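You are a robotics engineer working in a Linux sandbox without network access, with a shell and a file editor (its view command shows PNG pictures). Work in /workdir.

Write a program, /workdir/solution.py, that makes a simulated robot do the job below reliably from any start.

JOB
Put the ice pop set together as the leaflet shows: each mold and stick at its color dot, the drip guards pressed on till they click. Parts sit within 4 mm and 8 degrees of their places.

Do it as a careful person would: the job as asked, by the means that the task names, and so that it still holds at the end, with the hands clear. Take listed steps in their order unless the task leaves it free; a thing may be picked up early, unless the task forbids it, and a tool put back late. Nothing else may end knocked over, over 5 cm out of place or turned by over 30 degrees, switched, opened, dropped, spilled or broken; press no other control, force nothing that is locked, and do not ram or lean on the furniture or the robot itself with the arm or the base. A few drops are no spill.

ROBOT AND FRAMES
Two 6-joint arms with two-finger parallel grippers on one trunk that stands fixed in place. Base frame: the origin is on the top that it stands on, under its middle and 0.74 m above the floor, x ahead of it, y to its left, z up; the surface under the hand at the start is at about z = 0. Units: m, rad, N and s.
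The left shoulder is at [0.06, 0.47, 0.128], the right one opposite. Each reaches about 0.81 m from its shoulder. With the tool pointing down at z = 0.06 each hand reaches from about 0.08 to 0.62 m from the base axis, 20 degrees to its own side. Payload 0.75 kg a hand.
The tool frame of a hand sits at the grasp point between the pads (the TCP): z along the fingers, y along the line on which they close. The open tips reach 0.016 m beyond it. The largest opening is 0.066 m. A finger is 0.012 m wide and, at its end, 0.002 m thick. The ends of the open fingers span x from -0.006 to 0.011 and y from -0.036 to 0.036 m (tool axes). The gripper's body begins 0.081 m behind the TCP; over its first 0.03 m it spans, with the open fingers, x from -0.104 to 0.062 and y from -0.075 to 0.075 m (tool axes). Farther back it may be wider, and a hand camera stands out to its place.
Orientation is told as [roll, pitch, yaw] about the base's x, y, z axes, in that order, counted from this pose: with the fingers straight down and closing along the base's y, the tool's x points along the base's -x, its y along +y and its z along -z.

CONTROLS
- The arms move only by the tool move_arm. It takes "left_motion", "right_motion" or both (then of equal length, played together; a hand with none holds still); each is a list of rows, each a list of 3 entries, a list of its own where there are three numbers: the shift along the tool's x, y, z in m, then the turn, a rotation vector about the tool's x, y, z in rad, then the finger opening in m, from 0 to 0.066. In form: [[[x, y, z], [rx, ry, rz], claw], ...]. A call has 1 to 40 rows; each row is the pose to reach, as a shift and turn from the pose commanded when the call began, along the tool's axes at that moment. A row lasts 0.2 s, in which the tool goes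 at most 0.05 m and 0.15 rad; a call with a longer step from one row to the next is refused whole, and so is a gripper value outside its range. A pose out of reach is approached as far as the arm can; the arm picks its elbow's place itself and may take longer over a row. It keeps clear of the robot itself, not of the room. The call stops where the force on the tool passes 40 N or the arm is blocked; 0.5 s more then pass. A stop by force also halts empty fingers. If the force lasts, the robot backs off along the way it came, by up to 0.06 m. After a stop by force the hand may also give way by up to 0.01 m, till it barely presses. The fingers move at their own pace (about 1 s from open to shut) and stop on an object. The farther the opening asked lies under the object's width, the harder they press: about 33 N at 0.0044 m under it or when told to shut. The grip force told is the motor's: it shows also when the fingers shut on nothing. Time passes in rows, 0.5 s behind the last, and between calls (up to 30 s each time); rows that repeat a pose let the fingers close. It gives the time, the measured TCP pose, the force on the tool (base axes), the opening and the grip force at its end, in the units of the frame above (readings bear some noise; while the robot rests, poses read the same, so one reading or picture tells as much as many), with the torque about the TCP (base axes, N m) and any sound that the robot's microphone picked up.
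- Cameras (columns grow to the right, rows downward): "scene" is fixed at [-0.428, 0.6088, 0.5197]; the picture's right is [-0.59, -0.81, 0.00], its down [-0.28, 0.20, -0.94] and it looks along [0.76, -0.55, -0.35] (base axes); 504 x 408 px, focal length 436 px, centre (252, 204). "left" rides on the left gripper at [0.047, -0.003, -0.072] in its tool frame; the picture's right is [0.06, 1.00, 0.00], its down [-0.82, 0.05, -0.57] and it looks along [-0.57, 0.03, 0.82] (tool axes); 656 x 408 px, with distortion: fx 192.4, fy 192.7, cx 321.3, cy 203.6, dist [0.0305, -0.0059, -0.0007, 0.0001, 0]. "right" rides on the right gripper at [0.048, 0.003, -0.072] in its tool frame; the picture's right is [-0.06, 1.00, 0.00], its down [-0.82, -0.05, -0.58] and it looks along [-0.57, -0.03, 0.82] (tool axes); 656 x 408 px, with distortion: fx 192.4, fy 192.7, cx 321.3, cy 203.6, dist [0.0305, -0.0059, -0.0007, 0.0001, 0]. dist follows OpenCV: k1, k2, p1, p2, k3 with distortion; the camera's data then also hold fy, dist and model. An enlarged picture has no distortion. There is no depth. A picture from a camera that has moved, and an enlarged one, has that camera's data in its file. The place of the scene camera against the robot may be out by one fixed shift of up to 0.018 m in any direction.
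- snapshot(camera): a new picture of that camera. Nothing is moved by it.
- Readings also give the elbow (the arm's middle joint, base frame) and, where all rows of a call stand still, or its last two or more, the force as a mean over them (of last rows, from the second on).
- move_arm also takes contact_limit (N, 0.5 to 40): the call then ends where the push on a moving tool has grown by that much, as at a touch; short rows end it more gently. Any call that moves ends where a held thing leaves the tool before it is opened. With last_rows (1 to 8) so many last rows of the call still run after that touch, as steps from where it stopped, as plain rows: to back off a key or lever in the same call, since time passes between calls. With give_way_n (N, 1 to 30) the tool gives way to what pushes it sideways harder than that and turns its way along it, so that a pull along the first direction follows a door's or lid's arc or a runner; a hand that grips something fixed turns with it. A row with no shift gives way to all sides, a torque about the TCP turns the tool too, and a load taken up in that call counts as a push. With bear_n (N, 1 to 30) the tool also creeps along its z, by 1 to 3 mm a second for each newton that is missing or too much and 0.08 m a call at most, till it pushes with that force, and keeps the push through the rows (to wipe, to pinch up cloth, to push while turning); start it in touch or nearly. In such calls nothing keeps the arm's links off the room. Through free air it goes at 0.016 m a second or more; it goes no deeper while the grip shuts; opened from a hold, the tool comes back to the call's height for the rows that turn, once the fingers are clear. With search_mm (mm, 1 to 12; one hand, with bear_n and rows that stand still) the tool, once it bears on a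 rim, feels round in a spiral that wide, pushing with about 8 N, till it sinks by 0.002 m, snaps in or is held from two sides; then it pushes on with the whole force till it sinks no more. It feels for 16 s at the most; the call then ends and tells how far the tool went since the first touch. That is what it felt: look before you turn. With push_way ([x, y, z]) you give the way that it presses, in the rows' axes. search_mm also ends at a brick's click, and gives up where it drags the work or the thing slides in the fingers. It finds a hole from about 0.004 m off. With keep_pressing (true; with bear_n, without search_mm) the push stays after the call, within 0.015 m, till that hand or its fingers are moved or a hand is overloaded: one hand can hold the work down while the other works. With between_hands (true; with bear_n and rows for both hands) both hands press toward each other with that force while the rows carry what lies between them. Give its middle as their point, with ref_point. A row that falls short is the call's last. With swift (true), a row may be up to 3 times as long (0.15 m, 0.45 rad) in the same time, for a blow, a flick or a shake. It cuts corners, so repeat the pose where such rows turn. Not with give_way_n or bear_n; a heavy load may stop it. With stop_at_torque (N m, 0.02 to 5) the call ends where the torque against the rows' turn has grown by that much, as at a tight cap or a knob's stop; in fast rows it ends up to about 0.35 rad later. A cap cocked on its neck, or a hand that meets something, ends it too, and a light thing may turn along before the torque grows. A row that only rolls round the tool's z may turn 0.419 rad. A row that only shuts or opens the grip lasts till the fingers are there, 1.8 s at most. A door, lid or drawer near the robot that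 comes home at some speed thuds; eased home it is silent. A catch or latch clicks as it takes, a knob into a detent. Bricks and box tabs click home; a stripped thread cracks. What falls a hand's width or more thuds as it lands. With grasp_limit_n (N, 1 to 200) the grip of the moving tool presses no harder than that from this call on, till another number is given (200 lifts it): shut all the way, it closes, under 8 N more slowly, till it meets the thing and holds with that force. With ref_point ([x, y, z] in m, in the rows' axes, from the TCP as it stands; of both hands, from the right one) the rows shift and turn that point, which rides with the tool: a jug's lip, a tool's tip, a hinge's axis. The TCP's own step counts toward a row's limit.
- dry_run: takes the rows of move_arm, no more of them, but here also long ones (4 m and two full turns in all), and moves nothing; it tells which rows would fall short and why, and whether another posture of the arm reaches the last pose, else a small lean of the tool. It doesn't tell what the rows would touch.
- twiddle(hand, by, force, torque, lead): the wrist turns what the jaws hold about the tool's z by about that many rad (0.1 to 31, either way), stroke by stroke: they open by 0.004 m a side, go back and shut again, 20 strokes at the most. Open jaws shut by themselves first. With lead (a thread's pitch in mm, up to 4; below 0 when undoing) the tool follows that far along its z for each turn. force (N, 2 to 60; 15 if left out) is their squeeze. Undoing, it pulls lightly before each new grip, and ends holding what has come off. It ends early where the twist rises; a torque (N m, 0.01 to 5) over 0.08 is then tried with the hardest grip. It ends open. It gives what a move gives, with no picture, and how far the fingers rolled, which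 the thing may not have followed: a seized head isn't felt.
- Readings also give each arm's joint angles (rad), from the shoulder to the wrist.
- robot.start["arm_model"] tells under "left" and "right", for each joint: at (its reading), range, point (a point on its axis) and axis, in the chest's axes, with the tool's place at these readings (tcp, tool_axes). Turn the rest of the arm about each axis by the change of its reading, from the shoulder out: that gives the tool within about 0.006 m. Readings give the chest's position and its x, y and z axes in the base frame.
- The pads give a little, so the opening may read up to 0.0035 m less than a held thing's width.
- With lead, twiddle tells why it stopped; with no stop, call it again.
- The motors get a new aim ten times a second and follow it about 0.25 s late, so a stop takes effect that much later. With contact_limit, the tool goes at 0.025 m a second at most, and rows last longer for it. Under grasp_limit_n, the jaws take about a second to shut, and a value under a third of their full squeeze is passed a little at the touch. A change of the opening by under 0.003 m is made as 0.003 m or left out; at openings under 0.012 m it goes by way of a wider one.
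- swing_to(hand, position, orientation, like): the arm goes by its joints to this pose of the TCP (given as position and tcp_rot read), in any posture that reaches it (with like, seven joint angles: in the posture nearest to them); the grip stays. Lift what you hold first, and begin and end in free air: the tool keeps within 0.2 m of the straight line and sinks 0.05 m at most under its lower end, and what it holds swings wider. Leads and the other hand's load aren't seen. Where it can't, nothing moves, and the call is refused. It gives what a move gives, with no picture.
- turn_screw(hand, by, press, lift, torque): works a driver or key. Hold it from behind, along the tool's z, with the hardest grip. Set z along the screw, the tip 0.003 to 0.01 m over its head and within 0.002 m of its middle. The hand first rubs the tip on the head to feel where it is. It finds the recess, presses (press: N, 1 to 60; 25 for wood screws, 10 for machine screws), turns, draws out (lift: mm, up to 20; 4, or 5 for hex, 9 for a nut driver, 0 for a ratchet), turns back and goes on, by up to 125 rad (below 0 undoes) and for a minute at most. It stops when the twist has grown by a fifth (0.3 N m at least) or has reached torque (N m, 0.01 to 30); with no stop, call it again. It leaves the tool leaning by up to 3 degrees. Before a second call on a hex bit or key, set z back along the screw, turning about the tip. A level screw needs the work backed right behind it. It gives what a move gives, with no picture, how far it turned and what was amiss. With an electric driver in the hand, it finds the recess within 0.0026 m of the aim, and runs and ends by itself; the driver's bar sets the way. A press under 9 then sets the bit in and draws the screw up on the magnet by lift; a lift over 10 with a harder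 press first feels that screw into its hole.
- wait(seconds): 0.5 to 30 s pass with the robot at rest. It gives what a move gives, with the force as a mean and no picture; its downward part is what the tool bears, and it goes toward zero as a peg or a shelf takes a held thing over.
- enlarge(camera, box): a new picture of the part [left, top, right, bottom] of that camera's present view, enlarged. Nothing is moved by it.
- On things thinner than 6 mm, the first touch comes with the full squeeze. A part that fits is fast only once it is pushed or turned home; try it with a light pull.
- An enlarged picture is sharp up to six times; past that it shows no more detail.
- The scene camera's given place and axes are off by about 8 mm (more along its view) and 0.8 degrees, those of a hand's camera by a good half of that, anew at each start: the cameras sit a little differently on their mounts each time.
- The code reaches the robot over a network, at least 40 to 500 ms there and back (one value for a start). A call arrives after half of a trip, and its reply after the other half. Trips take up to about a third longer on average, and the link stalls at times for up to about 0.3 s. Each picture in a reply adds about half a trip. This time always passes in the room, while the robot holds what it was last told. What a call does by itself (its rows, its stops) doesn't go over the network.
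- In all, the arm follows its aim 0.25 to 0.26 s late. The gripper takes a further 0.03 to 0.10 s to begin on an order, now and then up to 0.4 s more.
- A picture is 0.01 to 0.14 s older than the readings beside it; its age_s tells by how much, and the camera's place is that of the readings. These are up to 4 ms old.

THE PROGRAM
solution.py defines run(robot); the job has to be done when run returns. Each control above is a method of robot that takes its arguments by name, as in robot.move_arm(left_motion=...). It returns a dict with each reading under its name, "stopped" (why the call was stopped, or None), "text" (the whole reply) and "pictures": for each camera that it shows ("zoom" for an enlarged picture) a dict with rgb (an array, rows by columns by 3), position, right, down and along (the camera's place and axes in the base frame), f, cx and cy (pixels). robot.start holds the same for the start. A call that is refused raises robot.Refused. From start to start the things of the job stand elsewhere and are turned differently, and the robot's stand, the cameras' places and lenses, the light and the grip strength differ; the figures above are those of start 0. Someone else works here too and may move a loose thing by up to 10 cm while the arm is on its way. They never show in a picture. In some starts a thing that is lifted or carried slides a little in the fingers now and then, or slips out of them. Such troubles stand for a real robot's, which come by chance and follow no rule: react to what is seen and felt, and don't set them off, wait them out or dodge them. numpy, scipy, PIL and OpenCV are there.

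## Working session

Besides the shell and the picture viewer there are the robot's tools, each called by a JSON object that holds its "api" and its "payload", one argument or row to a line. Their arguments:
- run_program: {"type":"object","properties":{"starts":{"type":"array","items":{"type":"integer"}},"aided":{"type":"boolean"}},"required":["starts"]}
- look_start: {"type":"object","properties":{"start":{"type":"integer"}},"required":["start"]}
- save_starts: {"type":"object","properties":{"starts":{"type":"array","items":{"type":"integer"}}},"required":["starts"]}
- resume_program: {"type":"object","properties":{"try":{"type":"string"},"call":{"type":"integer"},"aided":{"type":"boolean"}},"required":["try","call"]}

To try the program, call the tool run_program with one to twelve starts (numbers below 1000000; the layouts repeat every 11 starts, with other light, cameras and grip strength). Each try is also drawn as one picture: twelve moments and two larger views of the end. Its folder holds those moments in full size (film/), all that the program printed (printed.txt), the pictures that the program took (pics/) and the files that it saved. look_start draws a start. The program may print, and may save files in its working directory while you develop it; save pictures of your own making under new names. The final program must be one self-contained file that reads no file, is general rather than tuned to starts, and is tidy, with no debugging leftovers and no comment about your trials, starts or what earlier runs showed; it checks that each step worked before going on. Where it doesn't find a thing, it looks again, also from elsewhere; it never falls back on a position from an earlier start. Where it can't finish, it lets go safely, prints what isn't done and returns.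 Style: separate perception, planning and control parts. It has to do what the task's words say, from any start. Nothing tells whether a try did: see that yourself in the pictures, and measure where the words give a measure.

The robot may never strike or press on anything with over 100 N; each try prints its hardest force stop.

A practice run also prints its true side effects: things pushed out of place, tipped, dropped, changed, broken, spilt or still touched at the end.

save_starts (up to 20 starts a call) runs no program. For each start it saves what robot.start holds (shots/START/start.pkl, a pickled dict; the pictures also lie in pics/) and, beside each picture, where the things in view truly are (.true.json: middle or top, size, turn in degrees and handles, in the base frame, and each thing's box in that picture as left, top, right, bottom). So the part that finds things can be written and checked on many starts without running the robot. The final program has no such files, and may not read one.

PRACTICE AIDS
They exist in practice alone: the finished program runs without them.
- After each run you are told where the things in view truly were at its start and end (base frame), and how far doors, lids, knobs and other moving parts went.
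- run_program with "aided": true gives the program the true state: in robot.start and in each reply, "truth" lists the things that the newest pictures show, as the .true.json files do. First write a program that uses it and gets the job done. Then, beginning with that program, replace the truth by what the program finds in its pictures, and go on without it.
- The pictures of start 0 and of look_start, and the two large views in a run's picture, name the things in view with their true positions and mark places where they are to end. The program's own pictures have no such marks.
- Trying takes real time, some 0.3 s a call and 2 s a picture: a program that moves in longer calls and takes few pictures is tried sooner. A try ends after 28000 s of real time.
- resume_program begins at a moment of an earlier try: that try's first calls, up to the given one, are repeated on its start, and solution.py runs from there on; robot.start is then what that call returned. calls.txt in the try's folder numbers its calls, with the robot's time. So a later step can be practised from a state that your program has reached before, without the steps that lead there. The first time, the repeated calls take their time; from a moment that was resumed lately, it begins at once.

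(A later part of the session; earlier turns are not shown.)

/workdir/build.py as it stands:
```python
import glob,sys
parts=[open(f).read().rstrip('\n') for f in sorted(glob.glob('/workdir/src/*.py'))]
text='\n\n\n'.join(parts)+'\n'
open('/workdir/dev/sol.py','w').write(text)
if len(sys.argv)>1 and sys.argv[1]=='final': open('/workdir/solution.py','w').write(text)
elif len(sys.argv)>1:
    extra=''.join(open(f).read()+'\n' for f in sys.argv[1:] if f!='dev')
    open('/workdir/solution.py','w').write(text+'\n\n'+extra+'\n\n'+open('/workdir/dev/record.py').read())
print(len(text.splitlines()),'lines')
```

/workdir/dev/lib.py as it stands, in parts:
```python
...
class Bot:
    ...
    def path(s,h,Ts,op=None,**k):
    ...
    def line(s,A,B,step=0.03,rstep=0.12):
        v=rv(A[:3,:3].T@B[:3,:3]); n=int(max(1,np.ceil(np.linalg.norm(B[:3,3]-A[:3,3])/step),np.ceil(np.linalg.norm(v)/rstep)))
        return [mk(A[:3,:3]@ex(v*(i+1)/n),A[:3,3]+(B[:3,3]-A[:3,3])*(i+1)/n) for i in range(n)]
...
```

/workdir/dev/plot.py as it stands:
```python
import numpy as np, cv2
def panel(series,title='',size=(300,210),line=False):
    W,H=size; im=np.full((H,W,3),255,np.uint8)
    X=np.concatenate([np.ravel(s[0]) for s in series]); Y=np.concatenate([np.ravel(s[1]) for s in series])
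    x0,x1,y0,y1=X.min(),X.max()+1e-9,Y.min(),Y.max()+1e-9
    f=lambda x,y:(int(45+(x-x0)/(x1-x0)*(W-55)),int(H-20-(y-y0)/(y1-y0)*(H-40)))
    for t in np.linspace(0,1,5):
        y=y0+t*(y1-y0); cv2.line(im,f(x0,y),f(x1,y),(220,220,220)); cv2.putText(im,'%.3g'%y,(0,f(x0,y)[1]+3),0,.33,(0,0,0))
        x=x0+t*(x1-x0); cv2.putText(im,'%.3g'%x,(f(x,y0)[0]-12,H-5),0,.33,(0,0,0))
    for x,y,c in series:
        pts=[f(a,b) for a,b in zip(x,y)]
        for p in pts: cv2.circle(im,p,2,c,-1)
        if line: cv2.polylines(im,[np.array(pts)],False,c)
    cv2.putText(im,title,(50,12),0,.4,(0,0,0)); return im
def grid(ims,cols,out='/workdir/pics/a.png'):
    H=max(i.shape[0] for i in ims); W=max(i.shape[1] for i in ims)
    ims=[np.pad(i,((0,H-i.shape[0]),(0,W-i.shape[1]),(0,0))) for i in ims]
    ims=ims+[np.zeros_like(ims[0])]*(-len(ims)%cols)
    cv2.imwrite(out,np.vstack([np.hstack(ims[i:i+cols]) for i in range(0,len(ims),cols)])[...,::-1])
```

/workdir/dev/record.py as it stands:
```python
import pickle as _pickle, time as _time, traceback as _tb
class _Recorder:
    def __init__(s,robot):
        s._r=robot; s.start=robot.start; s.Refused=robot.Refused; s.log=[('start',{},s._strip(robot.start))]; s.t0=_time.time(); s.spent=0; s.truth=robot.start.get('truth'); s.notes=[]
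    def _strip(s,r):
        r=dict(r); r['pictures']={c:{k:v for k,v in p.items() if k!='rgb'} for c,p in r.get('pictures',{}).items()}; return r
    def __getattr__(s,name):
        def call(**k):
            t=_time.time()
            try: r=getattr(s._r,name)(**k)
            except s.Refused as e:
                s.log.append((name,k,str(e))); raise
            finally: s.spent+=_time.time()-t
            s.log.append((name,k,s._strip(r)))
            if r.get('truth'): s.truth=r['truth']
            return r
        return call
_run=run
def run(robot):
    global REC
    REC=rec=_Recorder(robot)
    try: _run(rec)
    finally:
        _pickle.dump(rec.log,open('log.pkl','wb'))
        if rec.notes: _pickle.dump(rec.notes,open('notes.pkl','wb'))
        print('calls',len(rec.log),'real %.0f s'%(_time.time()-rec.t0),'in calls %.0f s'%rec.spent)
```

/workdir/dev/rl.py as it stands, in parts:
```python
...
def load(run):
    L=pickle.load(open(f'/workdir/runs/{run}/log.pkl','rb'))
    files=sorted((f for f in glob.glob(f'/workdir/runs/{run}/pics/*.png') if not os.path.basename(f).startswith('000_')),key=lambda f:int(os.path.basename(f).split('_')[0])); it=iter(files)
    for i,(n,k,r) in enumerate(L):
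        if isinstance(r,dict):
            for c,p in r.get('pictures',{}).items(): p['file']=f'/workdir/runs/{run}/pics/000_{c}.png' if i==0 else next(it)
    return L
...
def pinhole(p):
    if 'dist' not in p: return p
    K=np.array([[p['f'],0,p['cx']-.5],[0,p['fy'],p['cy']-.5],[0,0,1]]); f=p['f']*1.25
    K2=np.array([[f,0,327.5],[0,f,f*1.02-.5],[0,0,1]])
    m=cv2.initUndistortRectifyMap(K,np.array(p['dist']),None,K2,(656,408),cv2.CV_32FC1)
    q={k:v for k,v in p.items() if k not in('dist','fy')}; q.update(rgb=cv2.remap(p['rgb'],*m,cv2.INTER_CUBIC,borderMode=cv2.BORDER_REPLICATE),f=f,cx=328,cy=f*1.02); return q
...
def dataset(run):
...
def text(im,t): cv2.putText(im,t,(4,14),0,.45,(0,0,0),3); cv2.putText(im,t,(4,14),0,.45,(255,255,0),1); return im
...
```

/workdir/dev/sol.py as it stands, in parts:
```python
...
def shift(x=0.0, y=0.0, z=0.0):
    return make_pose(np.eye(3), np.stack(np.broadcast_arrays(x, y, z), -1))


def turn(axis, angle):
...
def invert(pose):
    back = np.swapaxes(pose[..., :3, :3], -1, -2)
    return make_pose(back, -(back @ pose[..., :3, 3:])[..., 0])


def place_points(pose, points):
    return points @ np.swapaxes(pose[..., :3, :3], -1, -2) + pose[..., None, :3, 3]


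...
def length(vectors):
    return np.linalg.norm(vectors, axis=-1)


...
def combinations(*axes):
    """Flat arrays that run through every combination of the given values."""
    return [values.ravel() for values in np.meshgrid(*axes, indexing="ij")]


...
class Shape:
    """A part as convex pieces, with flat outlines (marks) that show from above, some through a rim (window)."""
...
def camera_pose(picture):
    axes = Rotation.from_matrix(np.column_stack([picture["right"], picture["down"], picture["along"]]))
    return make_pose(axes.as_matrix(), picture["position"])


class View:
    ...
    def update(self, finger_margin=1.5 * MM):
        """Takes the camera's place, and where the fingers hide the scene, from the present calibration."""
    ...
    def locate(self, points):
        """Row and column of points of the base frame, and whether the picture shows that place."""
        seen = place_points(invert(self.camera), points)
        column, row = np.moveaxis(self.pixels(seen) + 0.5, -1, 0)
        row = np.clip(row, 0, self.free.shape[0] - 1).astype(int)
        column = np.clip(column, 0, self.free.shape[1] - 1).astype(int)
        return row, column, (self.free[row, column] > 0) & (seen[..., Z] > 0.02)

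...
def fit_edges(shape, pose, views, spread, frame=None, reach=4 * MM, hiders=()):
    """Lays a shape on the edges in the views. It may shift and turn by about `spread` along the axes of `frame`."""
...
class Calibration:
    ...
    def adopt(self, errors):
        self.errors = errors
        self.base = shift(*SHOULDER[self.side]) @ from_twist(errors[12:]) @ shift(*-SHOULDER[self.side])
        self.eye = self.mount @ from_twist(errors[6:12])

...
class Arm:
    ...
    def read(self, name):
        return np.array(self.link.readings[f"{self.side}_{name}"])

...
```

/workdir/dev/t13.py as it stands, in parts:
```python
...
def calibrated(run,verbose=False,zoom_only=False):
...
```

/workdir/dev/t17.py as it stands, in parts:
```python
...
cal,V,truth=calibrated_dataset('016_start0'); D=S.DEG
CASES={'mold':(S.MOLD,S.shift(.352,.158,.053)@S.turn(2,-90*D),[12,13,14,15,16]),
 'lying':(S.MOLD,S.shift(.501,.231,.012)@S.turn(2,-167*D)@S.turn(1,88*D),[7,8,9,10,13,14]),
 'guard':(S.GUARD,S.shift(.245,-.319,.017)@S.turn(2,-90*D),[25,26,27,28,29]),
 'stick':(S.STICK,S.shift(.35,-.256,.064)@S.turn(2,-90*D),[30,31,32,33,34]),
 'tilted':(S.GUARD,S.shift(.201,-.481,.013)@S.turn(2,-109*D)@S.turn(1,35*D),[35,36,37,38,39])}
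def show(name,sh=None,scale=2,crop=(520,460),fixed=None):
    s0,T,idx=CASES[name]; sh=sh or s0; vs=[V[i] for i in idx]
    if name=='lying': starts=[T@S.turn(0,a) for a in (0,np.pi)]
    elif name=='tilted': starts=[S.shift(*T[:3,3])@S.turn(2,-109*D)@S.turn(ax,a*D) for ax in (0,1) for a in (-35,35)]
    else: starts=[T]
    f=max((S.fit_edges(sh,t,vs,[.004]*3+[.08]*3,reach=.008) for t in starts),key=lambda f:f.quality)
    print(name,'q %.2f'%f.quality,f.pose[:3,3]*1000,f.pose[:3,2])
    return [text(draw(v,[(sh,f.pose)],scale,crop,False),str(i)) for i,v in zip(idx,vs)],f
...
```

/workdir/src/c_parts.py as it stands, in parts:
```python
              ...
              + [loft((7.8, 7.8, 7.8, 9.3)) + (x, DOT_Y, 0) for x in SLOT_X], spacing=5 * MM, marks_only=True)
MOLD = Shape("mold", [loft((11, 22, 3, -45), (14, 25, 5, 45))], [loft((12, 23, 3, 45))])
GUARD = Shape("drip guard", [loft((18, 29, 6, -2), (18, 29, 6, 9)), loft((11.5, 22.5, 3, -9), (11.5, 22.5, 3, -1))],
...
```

View /workdir/pics/a.png

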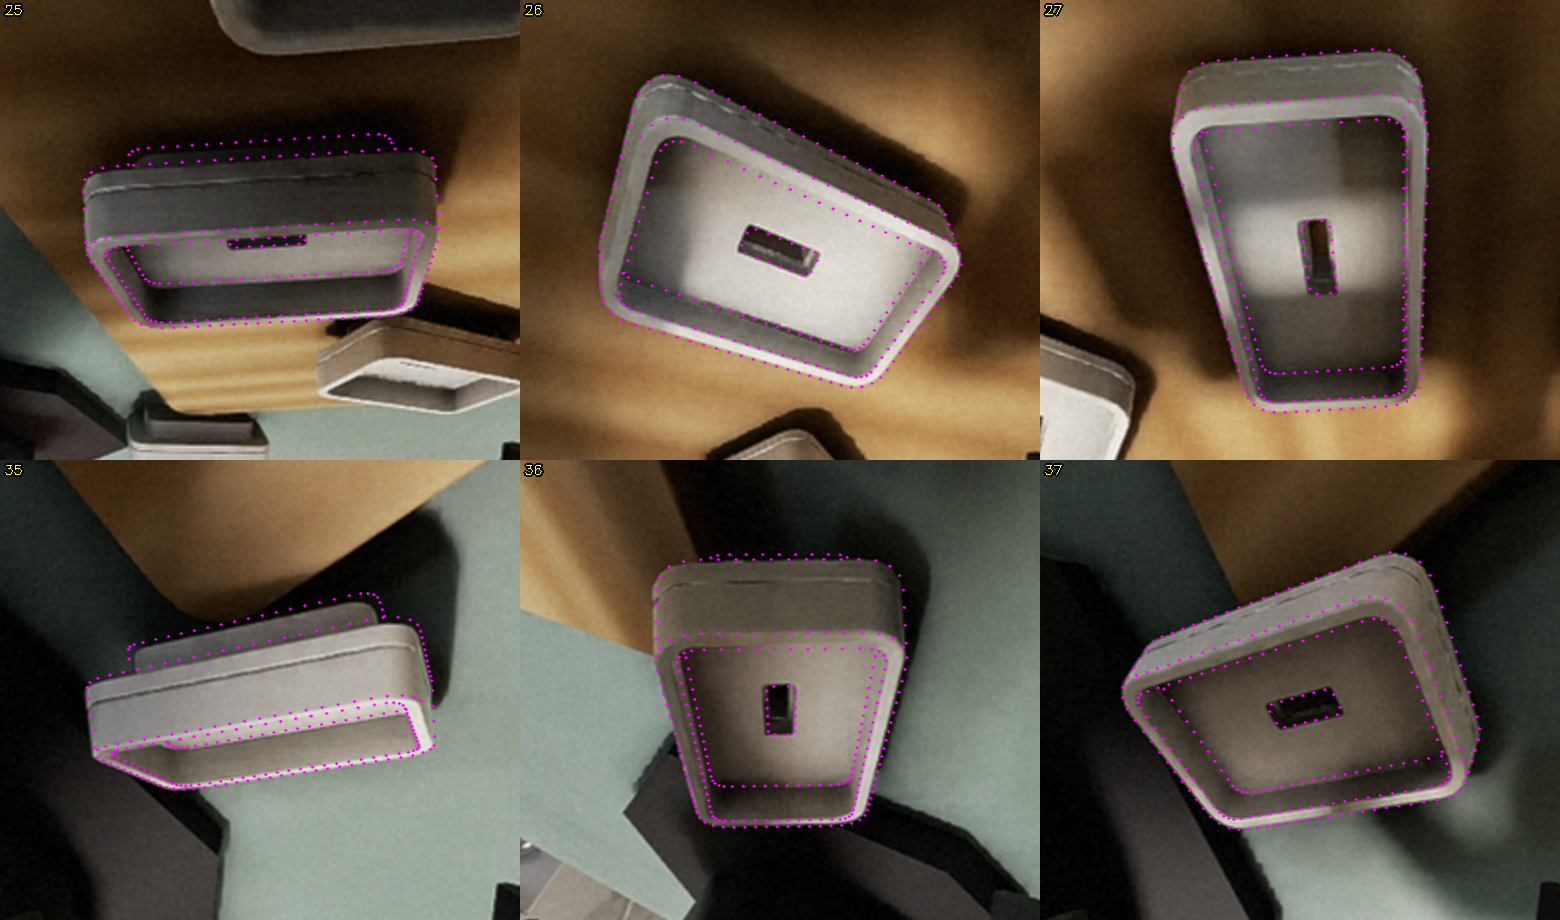

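```bash
cd /workdir/dev && cat > t18.py <<'E'
from t17 import *
loft,MM=S.loft,S.MM
def guard(p): return S.Shape('g',[loft((p['a'],p['b'],p['r'],p['z0']),(p['a'],p['b'],p['r'],p['z1'])),loft((p['pa'],p['pb'],p['pr'],-9),(p['pa'],p['pb'],p['pr'],-1))],[loft((p['ia'],p['ib'],p['ir'],p['z1'])),loft((p['fa'],p['fb'],p['ir'],p['zf'])),loft((p['sa'],p['sb'],.8,p['zf']))],window=(p['ia']*MM,p['ib']*MM))
def mold(p): return S.Shape('m',[loft((p['a0'],p['b0'],p['r0'],-45),(p['a1'],p['b1'],p['r1'],p['z1']))],[loft((p['ia'],p['ib'],p['ir'],p['z1']))])
def stick(p): return S.Shape('s',[(loft((p['h'],p['b']-p['c'],p['r'],-p['a']),(p['h'],p['b'],p['r'],-p['a']+p['c']),(p['h'],p['b'],p['r'],p['a']-p['c']),(p['h'],p['b']-p['c'],p['r'],p['a']))+((56-p['h'])*MM,0,0))[:,::-1],MM*np.array([(x,y*s,z) for x in (-p['t'],p['t']) for s in (-1,1) for y,z in ((3,-56),(p['w'],-48),(p['w'],57-2*p['h']))])])
P={'guard':(guard,dict(a=18,b=29,r=6,z0=-2,z1=9,pa=10.5,pb=21.5,pr=3,ia=15,ib=26,ir=3,fa=15,fb=26,zf=1,sa=2.5,sb=7),['guard','tilted']),
   'mold':(mold,dict(a0=11,b0=22,r0=3,a1=14,b1=25,r1=5,z1=45,ia=12,ib=23,ir=3),['mold','lying']),
   'stick':(stick,dict(h=22,b=11,a=5,r=4,c=1,t=1.5,w=6),['stick'])}
make,p,cases=P[sys.argv[1]]; poses={c:show(c)[1].pose for c in cases}
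def score(p,keep=False):
    sh=make(p); s=0
    for c in cases:
        f=S.fit_edges(sh,poses[c],[V[i] for i in CASES[c][2]],[.004]*3+[.08]*3,reach=.001); s+=f.quality/len(cases)
        if keep: poses[c]=f.pose
    return s
for step in (.7,.5,.3,.3,.2):
    for k in p:
        vals=p[k]+step*np.array([-2,-1,0,1,2]); sc=np.array([score({**p,k:v}) for v in vals]); w=np.exp((sc-sc.max())/.002); p[k]=round(float(w@vals/w.sum()),2)
    print('%.3f'%score(p,True),p,flush=True)
for c in cases: print(c,poses[c][:3,3]*1000)
grid(sum([show(c,make(p))[0] for c in cases],[])[:12],3 if len(cases)<2 else 4,'/workdir/pics/%s.png'%sys.argv[1])
E
(python t18.py guard & python t18.py mold; wait; python t18.py stick) 2>&1 | grep -v "^0\.[0-9]* {" -A0 --no-group-separator > /dev/null; echo
```

```text
(no output)
```

```bash
cd /workdir/dev && export OMP_NUM_THREADS=1 OPENBLAS_NUM_THREADS=1; (python t18.py guard > g.txt & python t18.py mold > m.txt; python t18.py stick > s.txt; wait); tail -n 6 g.txt m.txt s.txt
```

```text
==> g.txt <==
0.831 {'a': 18.0, 'b': 29.0, 'r': 5.79, 'z0': -1.24, 'z1': 9.21, 'pa': 10.72, 'pb': 21.91, 'pr': 2.43, 'ia': 15.7, 'ib': 26.68, 'ir': 4.61, 'fa': 15.41, 'fb': 26.52, 'zf': 2.11, 'sa': 1.98, 'sb': 5.48}
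0.839 {'a': 18.0, 'b': 29.04, 'r': 5.8, 'z0': -1.25, 'z1': 9.21, 'pa': 10.75, 'pb': 21.9, 'pr': 2.4, 'ia': 15.57, 'ib': 26.68, 'ir': 4.39, 'fa': 15.42, 'fb': 26.48, 'zf': 2.11, 'sa': 2.09, 'sb': 5.28}
guard [ 243.07  -322.66    16.716]
tilted [ 198.161 -484.786   12.715]
guard q 0.88 [ 243.07  -322.659   16.715] [0.004 0.001 1.   ]
tilted q 0.80 [ 198.16  -484.784   12.715] [-0.189 -0.549  0.814]

==> m.txt <==
0.722 {'a0': 9.55, 'b0': 21.41, 'r0': 2.13, 'a1': 13.99, 'b1': 25.0, 'r1': 5.28, 'z1': 43.53, 'ia': 10.25, 'ib': 23.17, 'ir': 4.14}
0.716 {'a0': 9.4, 'b0': 21.45, 'r0': 2.12, 'a1': 13.99, 'b1': 25.0, 'r1': 5.32, 'z1': 43.5, 'ia': 10.29, 'ib': 23.22, 'ir': 4.02}
mold [351.89  153.438  54.117]
lying [502.807 225.689  11.69 ]
mold q 0.87 [351.871 153.425  54.113] [0.004 0.01  1.   ]
lying q 0.58 [502.47  225.787  12.849] [0.979 0.203 0.032]

==> s.txt <==
0.828 {'h': 21.47, 'b': 11.0, 'a': 5.0, 'r': 3.94, 'c': 0.32, 't': 1.34, 'w': 5.5}
0.854 {'h': 21.77, 'b': 10.7, 'a': 5.0, 'r': 3.66, 'c': 0.12, 't': 1.62, 'w': 5.5}
0.862 {'h': 21.77, 'b': 10.7, 'a': 5.0, 'r': 3.37, 'c': 0.12, 't': 1.61, 'w': 5.5}
0.873 {'h': 21.74, 'b': 10.7, 'a': 5.0, 'r': 3.46, 'c': 0.16, 't': 1.41, 'w': 5.7}
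stick [ 348.455 -259.991   63.852]
stick q 0.87 [ 348.464 -259.997   63.852] [0.002 0.02  1.   ]
```

View /workdir/pics/mold.png

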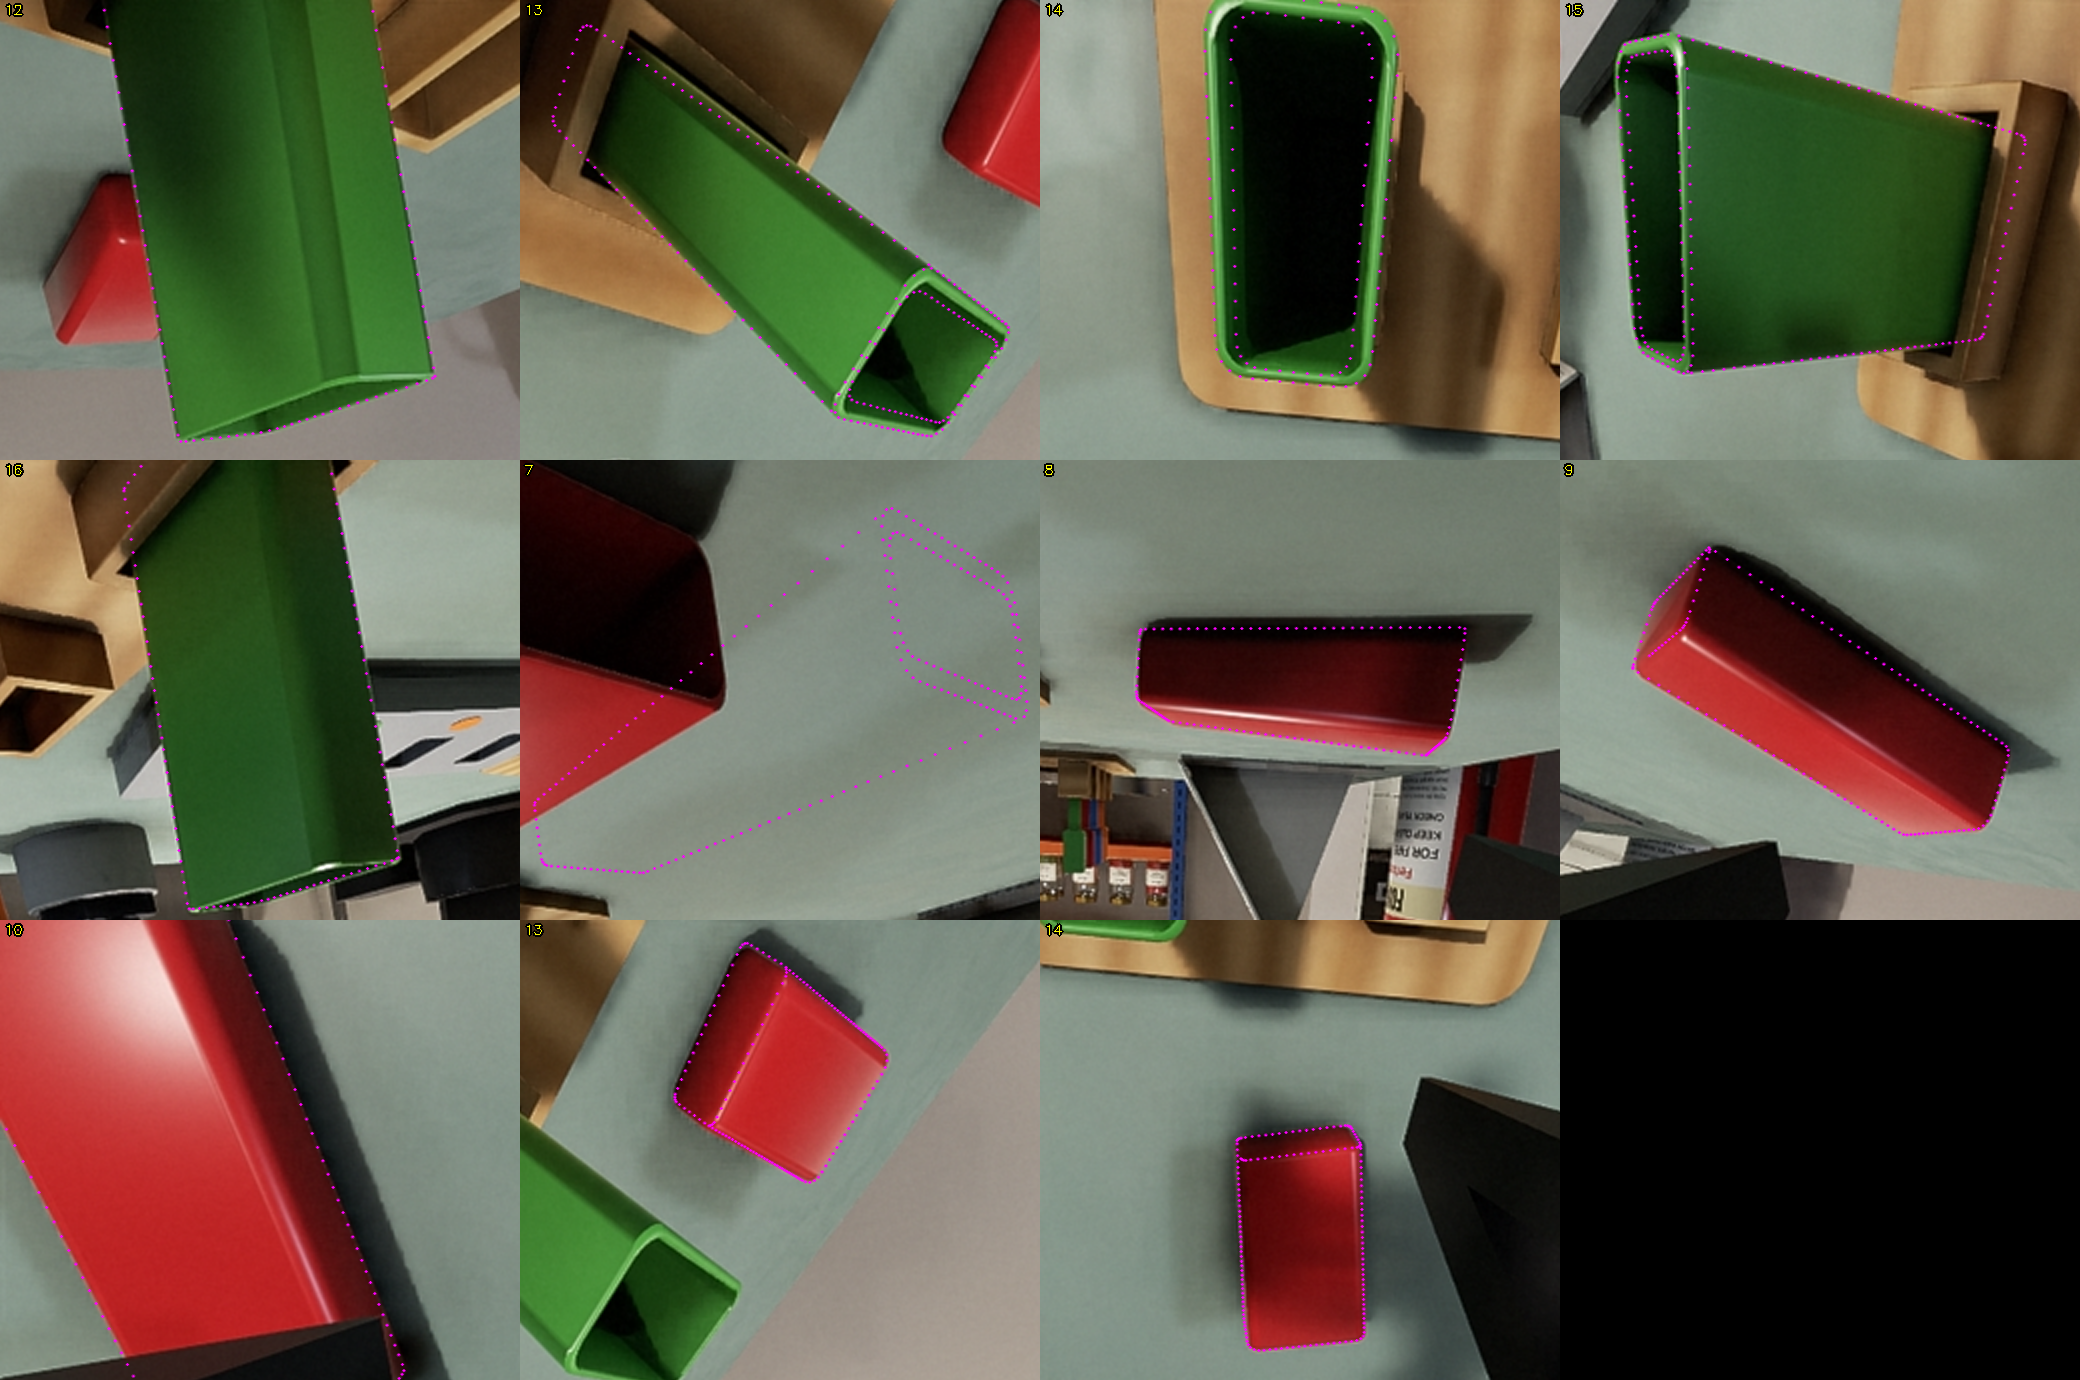

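```bash
cd /workdir && python - <<'E'
s=open('src/c_parts.py').read()
i=s.index('MOLD = Shape(')
s=s[:i]+'''MOLD = Shape("mold", [loft((9.7, 21.4, 2.5, -44.3), (14, 25, 5.3, 44.5))], [loft((12, 23, 3.5, 44.5))])
GUARD = Shape("drip guard", [loft((18, 29, 5.8, -1.5), (18, 29, 5.8, 9)), loft((10.7, 21.9, 2.4, -9), (10.7, 21.9, 2.4, -1))],
              [loft((15.6, 26.6, 4.4, 9)), loft((15.4, 26.5, 4.4, 1.8)), loft((2.4, 6.6, 0.8, 1.8))],
              window=(15.6 * MM, 26.6 * MM))
STICK = Shape("stick", [(loft((21.8, 10.8, 3.5, -5), (21.8, 10.8, 3.5, 5)) + (34.1 * MM, 0, 0))[:, ::-1],
                        MM * np.array([(x, y * side, z) for x in (-1.5, 1.5) for side in (-1, 1)
                                       for y, z in ((3, -56), (5.7, -48), (5.7, 13))])])
'''
open('src/c_parts.py','w').write(s)
E
python build.py; cd dev; python - <<'E'
from t17 import *
a=show('stick',scale=1.6,crop=(400,460))[0]; b=show('guard',scale=4,crop=(400,300))[0]
grid([a[0],a[2],a[3],a[4]]+b[1:5],4)
E
```

```text
798 lines
stick q 0.84 [ 348.477 -260.017   63.97 ] [0.003 0.02  1.   ]
guard q 0.87 [ 243.052 -322.66    16.946] [0.003 0.002 1.   ]
```

View /workdir/pics/a.png

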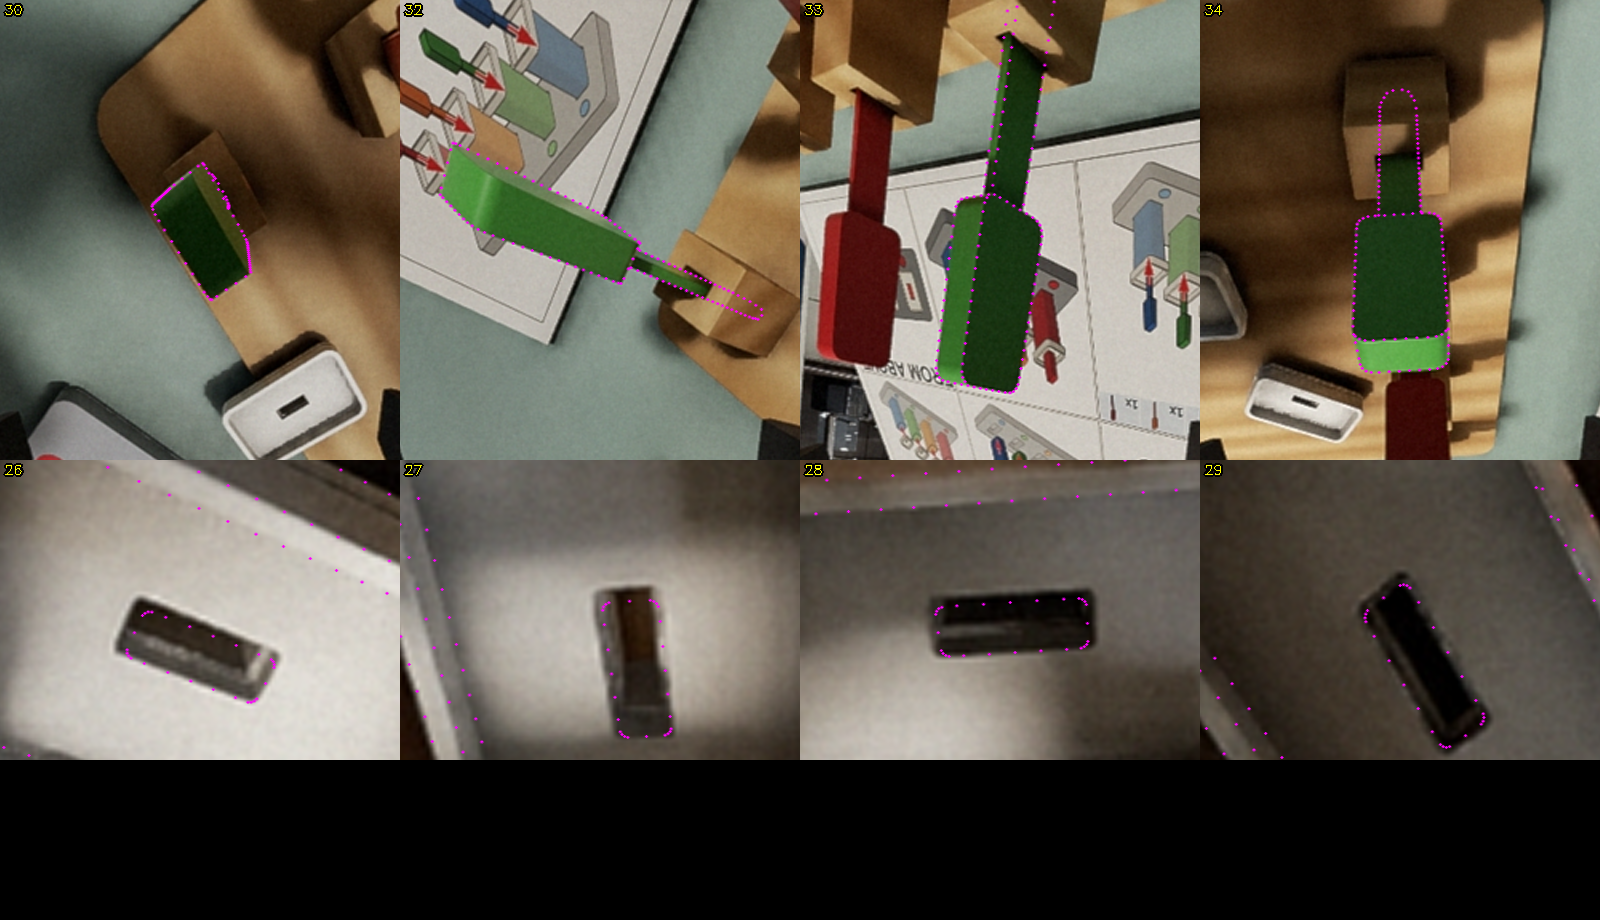

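```bash
cd /workdir && sed -i 's/loft((15.4, 26.5, 4.4, 1.8)), loft((2.4, 6.6, 0.8, 1.8))/loft((15.4, 26.5, 4.4, 1.6)), loft((2.7, 7.2, 0.5, 1.2))/' src/c_parts.py && python build.py
cd dev && cat > t19.py <<'E'
from rl import *
from plot import grid
def chroma(rgb):
    l=np.log(cv2.GaussianBlur(rgb,(0,0),1).astype(np.float32)+8); return np.stack([l[...,0]-l[...,1],l[...,2]-l[...,1]],-1),l.mean(-1)
ims=[]
for n in range(20):
    st=pickle.load(open(f'/workdir/shots/{n}/start.pkl','rb')); row=[]
    for c in ('scene','left','right'):
        p=st['pictures'][c]; p=pinhole(p); T=S.camera_pose(p); ch,l=chroma(p['rgb'])
        x,y=S.combinations(np.arange(-.05,.45,.005),np.arange(-.5,.5,.005)); s=S.place_points(S.invert(T),np.c_[x,y,0*x]); u=(p['f']*s[:,:2]/s[:,2:]+[p['cx'],p['cy']]).astype(int); H,W=l.shape
        ok=(s[:,2]>0)&(u[:,0]>=0)&(u[:,0]<W)&(u[:,1]>=0)&(u[:,1]<H); u=u[ok]; cc=ch[u[:,1],u[:,0]]; ll=l[u[:,1],u[:,0]]; cc=cc[ll>np.log(60)]; ll=ll[ll>np.log(60)]
        h,ex,ey=np.histogram2d(*cc.T,bins=np.arange(-1,1,.01)); h=cv2.GaussianBlur(h,(0,0),2); i,j=np.unravel_index(h.argmax(),h.shape); m=np.array([ex[i],ey[j]])+.005; near=S.length(cc-m)<.06
        row.append('%s %5.2f %5.2f L%3.0f %2.0f%% n%5d'%(c[0],*m,np.exp(np.median(ll[near])),100*near.mean(),len(cc)))
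        if c!='scene' and n<12:
            d=(ch[l>np.log(35)]-m); h=np.histogram2d(-d[:,1],d[:,0],bins=[np.arange(-1.2,1.8,.01)+.005,np.arange(-1.2,2.0,.0125)])[0]; im=np.dstack([np.clip(np.log1p(h)*50,0,255).astype(np.uint8)]*3)
            for t in (-1,-.5,0,.5,1,1.5): cv2.line(im,(int((t+1.2)/.0125),0),(int((t+1.2)/.0125),300),(0,0,120)); cv2.line(im,(0,int((t+1.2)/.01)),(300,int((t+1.2)/.01)),(0,0,120))
            ims.append(text(im,f'{n} {c}'))
    print(n,' | '.join(row))
grid(ims,6)
E
python t19.py
```

```text
798 lines
0 s  0.06 -0.12 L179 62% n14941 | l -0.08 -0.06 L177 68% n 2652 | r -0.08 -0.06 L160 50% n 5822
1 s -0.04 -0.03 L173 37% n15653 | l -0.04 -0.05 L173 50% n 6497 | r -0.08 -0.04 L199 52% n 4766
2 s -0.09 -0.13 L141 61% n13841 | l -0.14 -0.06 L146 80% n 1654 | r -0.10 -0.07 L137 55% n 3798
3 s -0.09 -0.11 L169 49% n13854 | l -0.15 -0.04 L153 55% n 5025 | r -0.10 -0.07 L175 56% n 6801
4 s -0.13 -0.03 L159 52% n13871 | l -0.08 -0.05 L161 86% n 1976 | r -0.10 -0.05 L166 49% n 7385
5 s -0.15 -0.06 L143 58% n12800 | l -0.07 -0.11 L129 89% n 1625 | r -0.07 -0.10 L138 48% n 6883
6 s -0.07 -0.15 L140 59% n16123 | l -0.08 -0.07 L166 66% n 2990 | r -0.04 -0.12 L166 47% n 1654
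7 s -0.08 -0.05 L134 61% n14076 | l -0.08 -0.08 L166 49% n 6698 | r -0.09 -0.05 L149 66% n 3971
8 s -0.02 -0.08 L169 61% n15217 | l  0.02 -0.12 L161 47% n 7021 | r -0.05 -0.08 L179 46% n 5982
9 s -0.07 -0.04 L169 52% n15957 | l -0.08 -0.03 L172 77% n 1888 | r -0.04 -0.07 L159 49% n 6579
10 s -0.10 -0.07 L136 51% n14968 | l -0.09 -0.07 L134 83% n 2466 | r -0.14 -0.06 L160 45% n 6145
11 s -0.06 -0.12 L137 52% n13552 | l -0.07 -0.09 L112 81% n 1760 | r -0.10 -0.10 L139 52% n 5746
12 s -0.10 -0.03 L191 54% n16094 | l -0.11 -0.04 L141 65% n 1885 | r -0.09 -0.04 L170 55% n 5703
13 s -0.08 -0.09 L169 59% n13841 | l -0.08 -0.06 L143 71% n 2008 | r -0.06 -0.10 L152 51% n 5333
14 s -0.07 -0.11 L147 51% n11565 | l -0.07 -0.09 L158 60% n 1965 | r -0.08 -0.11 L155 55% n 4969
15 s -0.09 -0.09 L156 50% n14343 | l -0.11 -0.07 L157 83% n 1957 | r -0.09 -0.08 L181 49% n 5134
16 s -0.09 -0.05 L162 58% n14090 | l -0.12 -0.01 L167 78% n 2257 | r -0.10 -0.05 L159 40% n 4525
17 s -0.03 -0.09 L162 63% n15853 | l -0.05 -0.03 L166 65% n 3037 | r -0.04 -0.04 L221 41% n 1896
18 s -0.06 -0.11 L150 48% n13684 | l -0.08 -0.13 L131 74% n 1816 | r -0.02 -0.14 L144 57% n 7019
19 s -0.07 -0.08 L145 59% n13960 | l -0.09 -0.03 L150 59% n 2231 | r -0.10 -0.07 L133 51% n 3283
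```

View /workdir/pics/a.png

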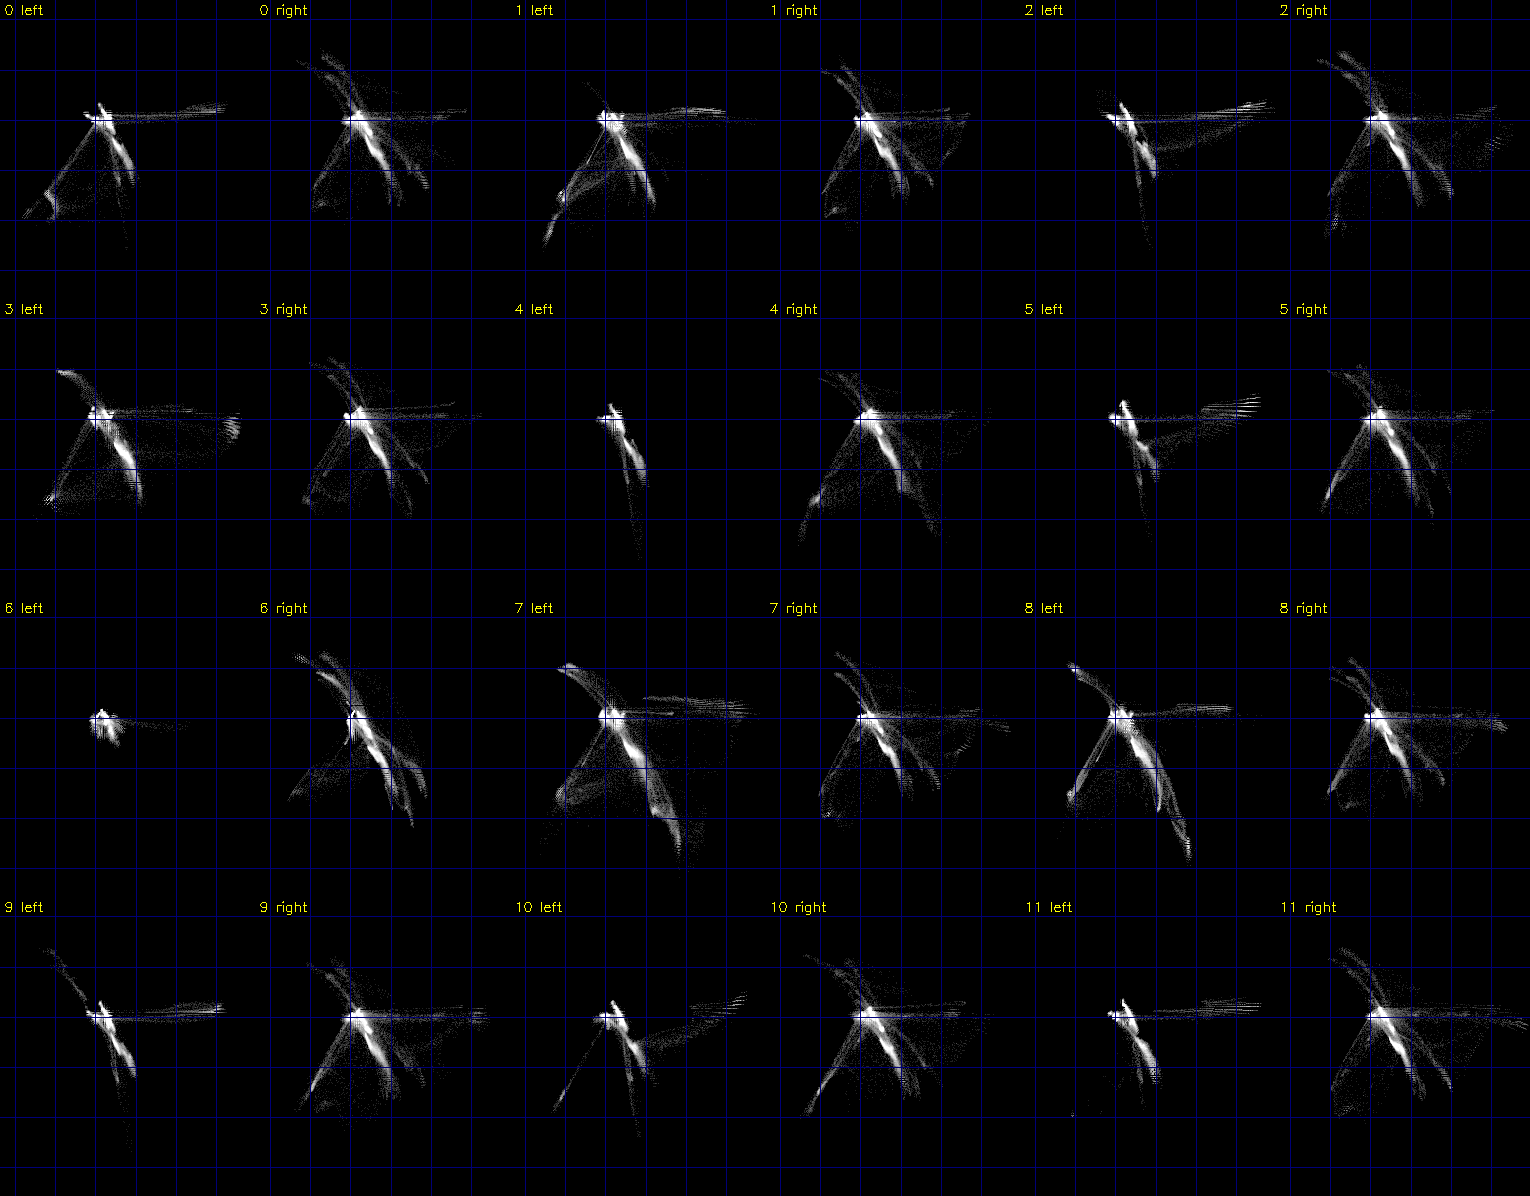

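```bash
cd /workdir/dev && cat > t20.py <<'E'
from t13 import *
import os
def chroma(rgb):
    l=np.log(cv2.GaussianBlur(rgb,(0,0),1).astype(np.float32)+8); return np.dstack([l[...,0]-l[...,1],l[...,2]-l[...,1],l.max(-1)])
ims=[]
for run in ['015_start22','015_start23','015_start28']:
    f=f'cal_{run}.pkl'
    if not os.path.exists(f):
        cal,V,truth,T=calibrated(run); pickle.dump(({h:c.errors for h,c in cal.items()},T),open(f,'wb'))
    cal,V,truth=dataset(run); e,T=pickle.load(open(f,'rb'))
    for h in cal: cal[h].adopt(e[h])
    st=[t for t in truth if t['name']=='ice pop stand'][0]; off=T@S.invert(S.shift(*st['centre'])@S.turn(2,st['yaw']*S.DEG)); rng=np.random.default_rng(0)
    smp={}
    for v in V:
        v.update(); ch=chroma(v.rgb)
        for t in truth:
            P=off@S.shift(*t['centre'])@S.turn(2,t['yaw']*S.DEG); n=t['name']; r=rng.uniform(-1,1,(150,3))
            if 'mold'==n[-4:]: p=r*[.006,.015,.025]+[0,0,.01] if t['tilt']<5 else r*.008
            elif n[-5:]=='stick': p=r*[.002,.006,.016]+[0,0,.034]
            elif 'guard' in n: p=r*[.012,.012,.003]+[0,0,.003]
            elif 'stand' in n: p=r*[.12,.003,0]+[0,.041,.009]
            elif 'board' in n: p=r*[.08,.09,0]+[0,0,.008-t['centre'][2]]
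            else: continue
            row,col,ok=v.locate(S.place_points(P,p)); smp.setdefault((n,tuple(t['centre'])),[]).append(ch[row[ok],col[ok]])
        row,col,ok=v.locate(np.c_[rng.uniform(0.05,.45,400),rng.uniform(-.5,.5,400),np.zeros(400)]); smp.setdefault(('table',0),[]).append(ch[row[ok],col[ok]])
    A=np.zeros((400,400,3),np.uint8); B=A.copy(); C=A.copy()
    for (n,c),s in sorted(smp.items(),key=lambda k:'ice pop' in k[0][0]):
        s=np.vstack(s); m=np.median(s,0); print(run[-2:],n,len(s),m.round(2)) if 'guard' not in n else 0
        orange=m[0]>.4 and m[1]<-.5 and 'board' not in n
        col=(255,255,0) if 'board' in n else (255,80,0) if orange else (0,255,0) if n=='table' else (255,255,255) if 'guard' in n else (0,120,255) if 'stand' in n else None
        if col is None: continue
        s=s[rng.permutation(len(s))[:1500]]
        for u,w,l in s:
            if col[0]==255 and col[2]==0: cv2.circle(A,(int(u*250),int(-w*220)),0,col); cv2.circle(B,(int(u*250),int((5.6-l)*160)),0,col)
            elif l>3.7 and 'board' not in n: cv2.circle(C,(int((u-w)*400+150),int(200+(u+w)/2*1000)),0,col)
    for k in range(0,400,50): 
        for I in (A,B,C): I[k,::4]=90; I[::4,k]=90
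    ims+=[text(A,'u(.2/div) vs -v(.227/div)'),text(B,'u vs darkness(.31/div)'),text(C,'warm(.125/div,0@3) vs magenta(.05/div,0@4)')]
grid(ims,3)
E
python t20.py
```

```text
22 stick board 3317 [ 0.22 -0.42  5.14]
22 mold board 3648 [ 0.31 -0.51  5.04]
22 table 9568 [-0.05 -0.1   5.12]
22 ice pop stand 6552 [ 0.02 -0.03  5.19]
22 ice pop mold 2075 [1.36 0.   5.24]
22 ice pop stick 2837 [ 1.4  -0.14  4.83]
22 ice pop mold 3261 [ 0.66 -1.    5.24]
22 ice pop stick 1940 [ 0.67 -0.89  5.  ]
22 ice pop mold 2772 [-0.61 -0.92  4.72]
22 ice pop stick 3339 [-0.65 -0.87  4.61]
22 ice pop mold 2321 [-0.62  0.41  4.9 ]
22 ice pop stick 2287 [-0.51  0.45  4.7 ]
23 stick board 2757 [ 0.21 -0.4   5.11]
23 mold board 3107 [ 0.25 -0.46  4.94]
23 table 9236 [-0.06 -0.08  5.06]
23 ice pop stand 6268 [ 0.02 -0.02  5.16]
23 ice pop mold 1860 [1.36 0.04 5.24]
23 ice pop stick 2207 [ 1.41 -0.11  4.77]
23 ice pop mold 4901 [ 0.43 -0.8   5.38]
23 ice pop stick 1537 [ 0.7  -0.94  4.93]
23 ice pop mold 3817 [-0.62 -0.88  4.73]
23 ice pop stick 2364 [-0.66 -0.84  4.62]
23 ice pop mold 2905 [-0.54  0.39  5.25]
23 ice pop stick 1793 [-0.51  0.46  4.67]
28 stick board 3202 [ 0.19 -0.38  5.08]
28 mold board 2636 [ 0.25 -0.4   4.72]
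28 table 7964 [-0.09 -0.06  5.01]
28 ice pop stand 6487 [-0.01  0.01  5.16]
28 ice pop mold 1477 [1.24 0.05 5.2 ]
28 ice pop stick 2948 [ 1.34 -0.1   4.76]
28 ice pop mold 3870 [ 0.5  -0.8   5.14]
28 ice pop stick 1534 [ 0.66 -0.92  4.94]
28 ice pop mold 2407 [-0.64 -0.8   5.04]
28 ice pop stick 3209 [-0.67 -0.84  4.57]
28 ice pop mold 1442 [-0.68  0.46  4.77]
28 ice pop stick 2170 [-0.56  0.45  4.64]
```

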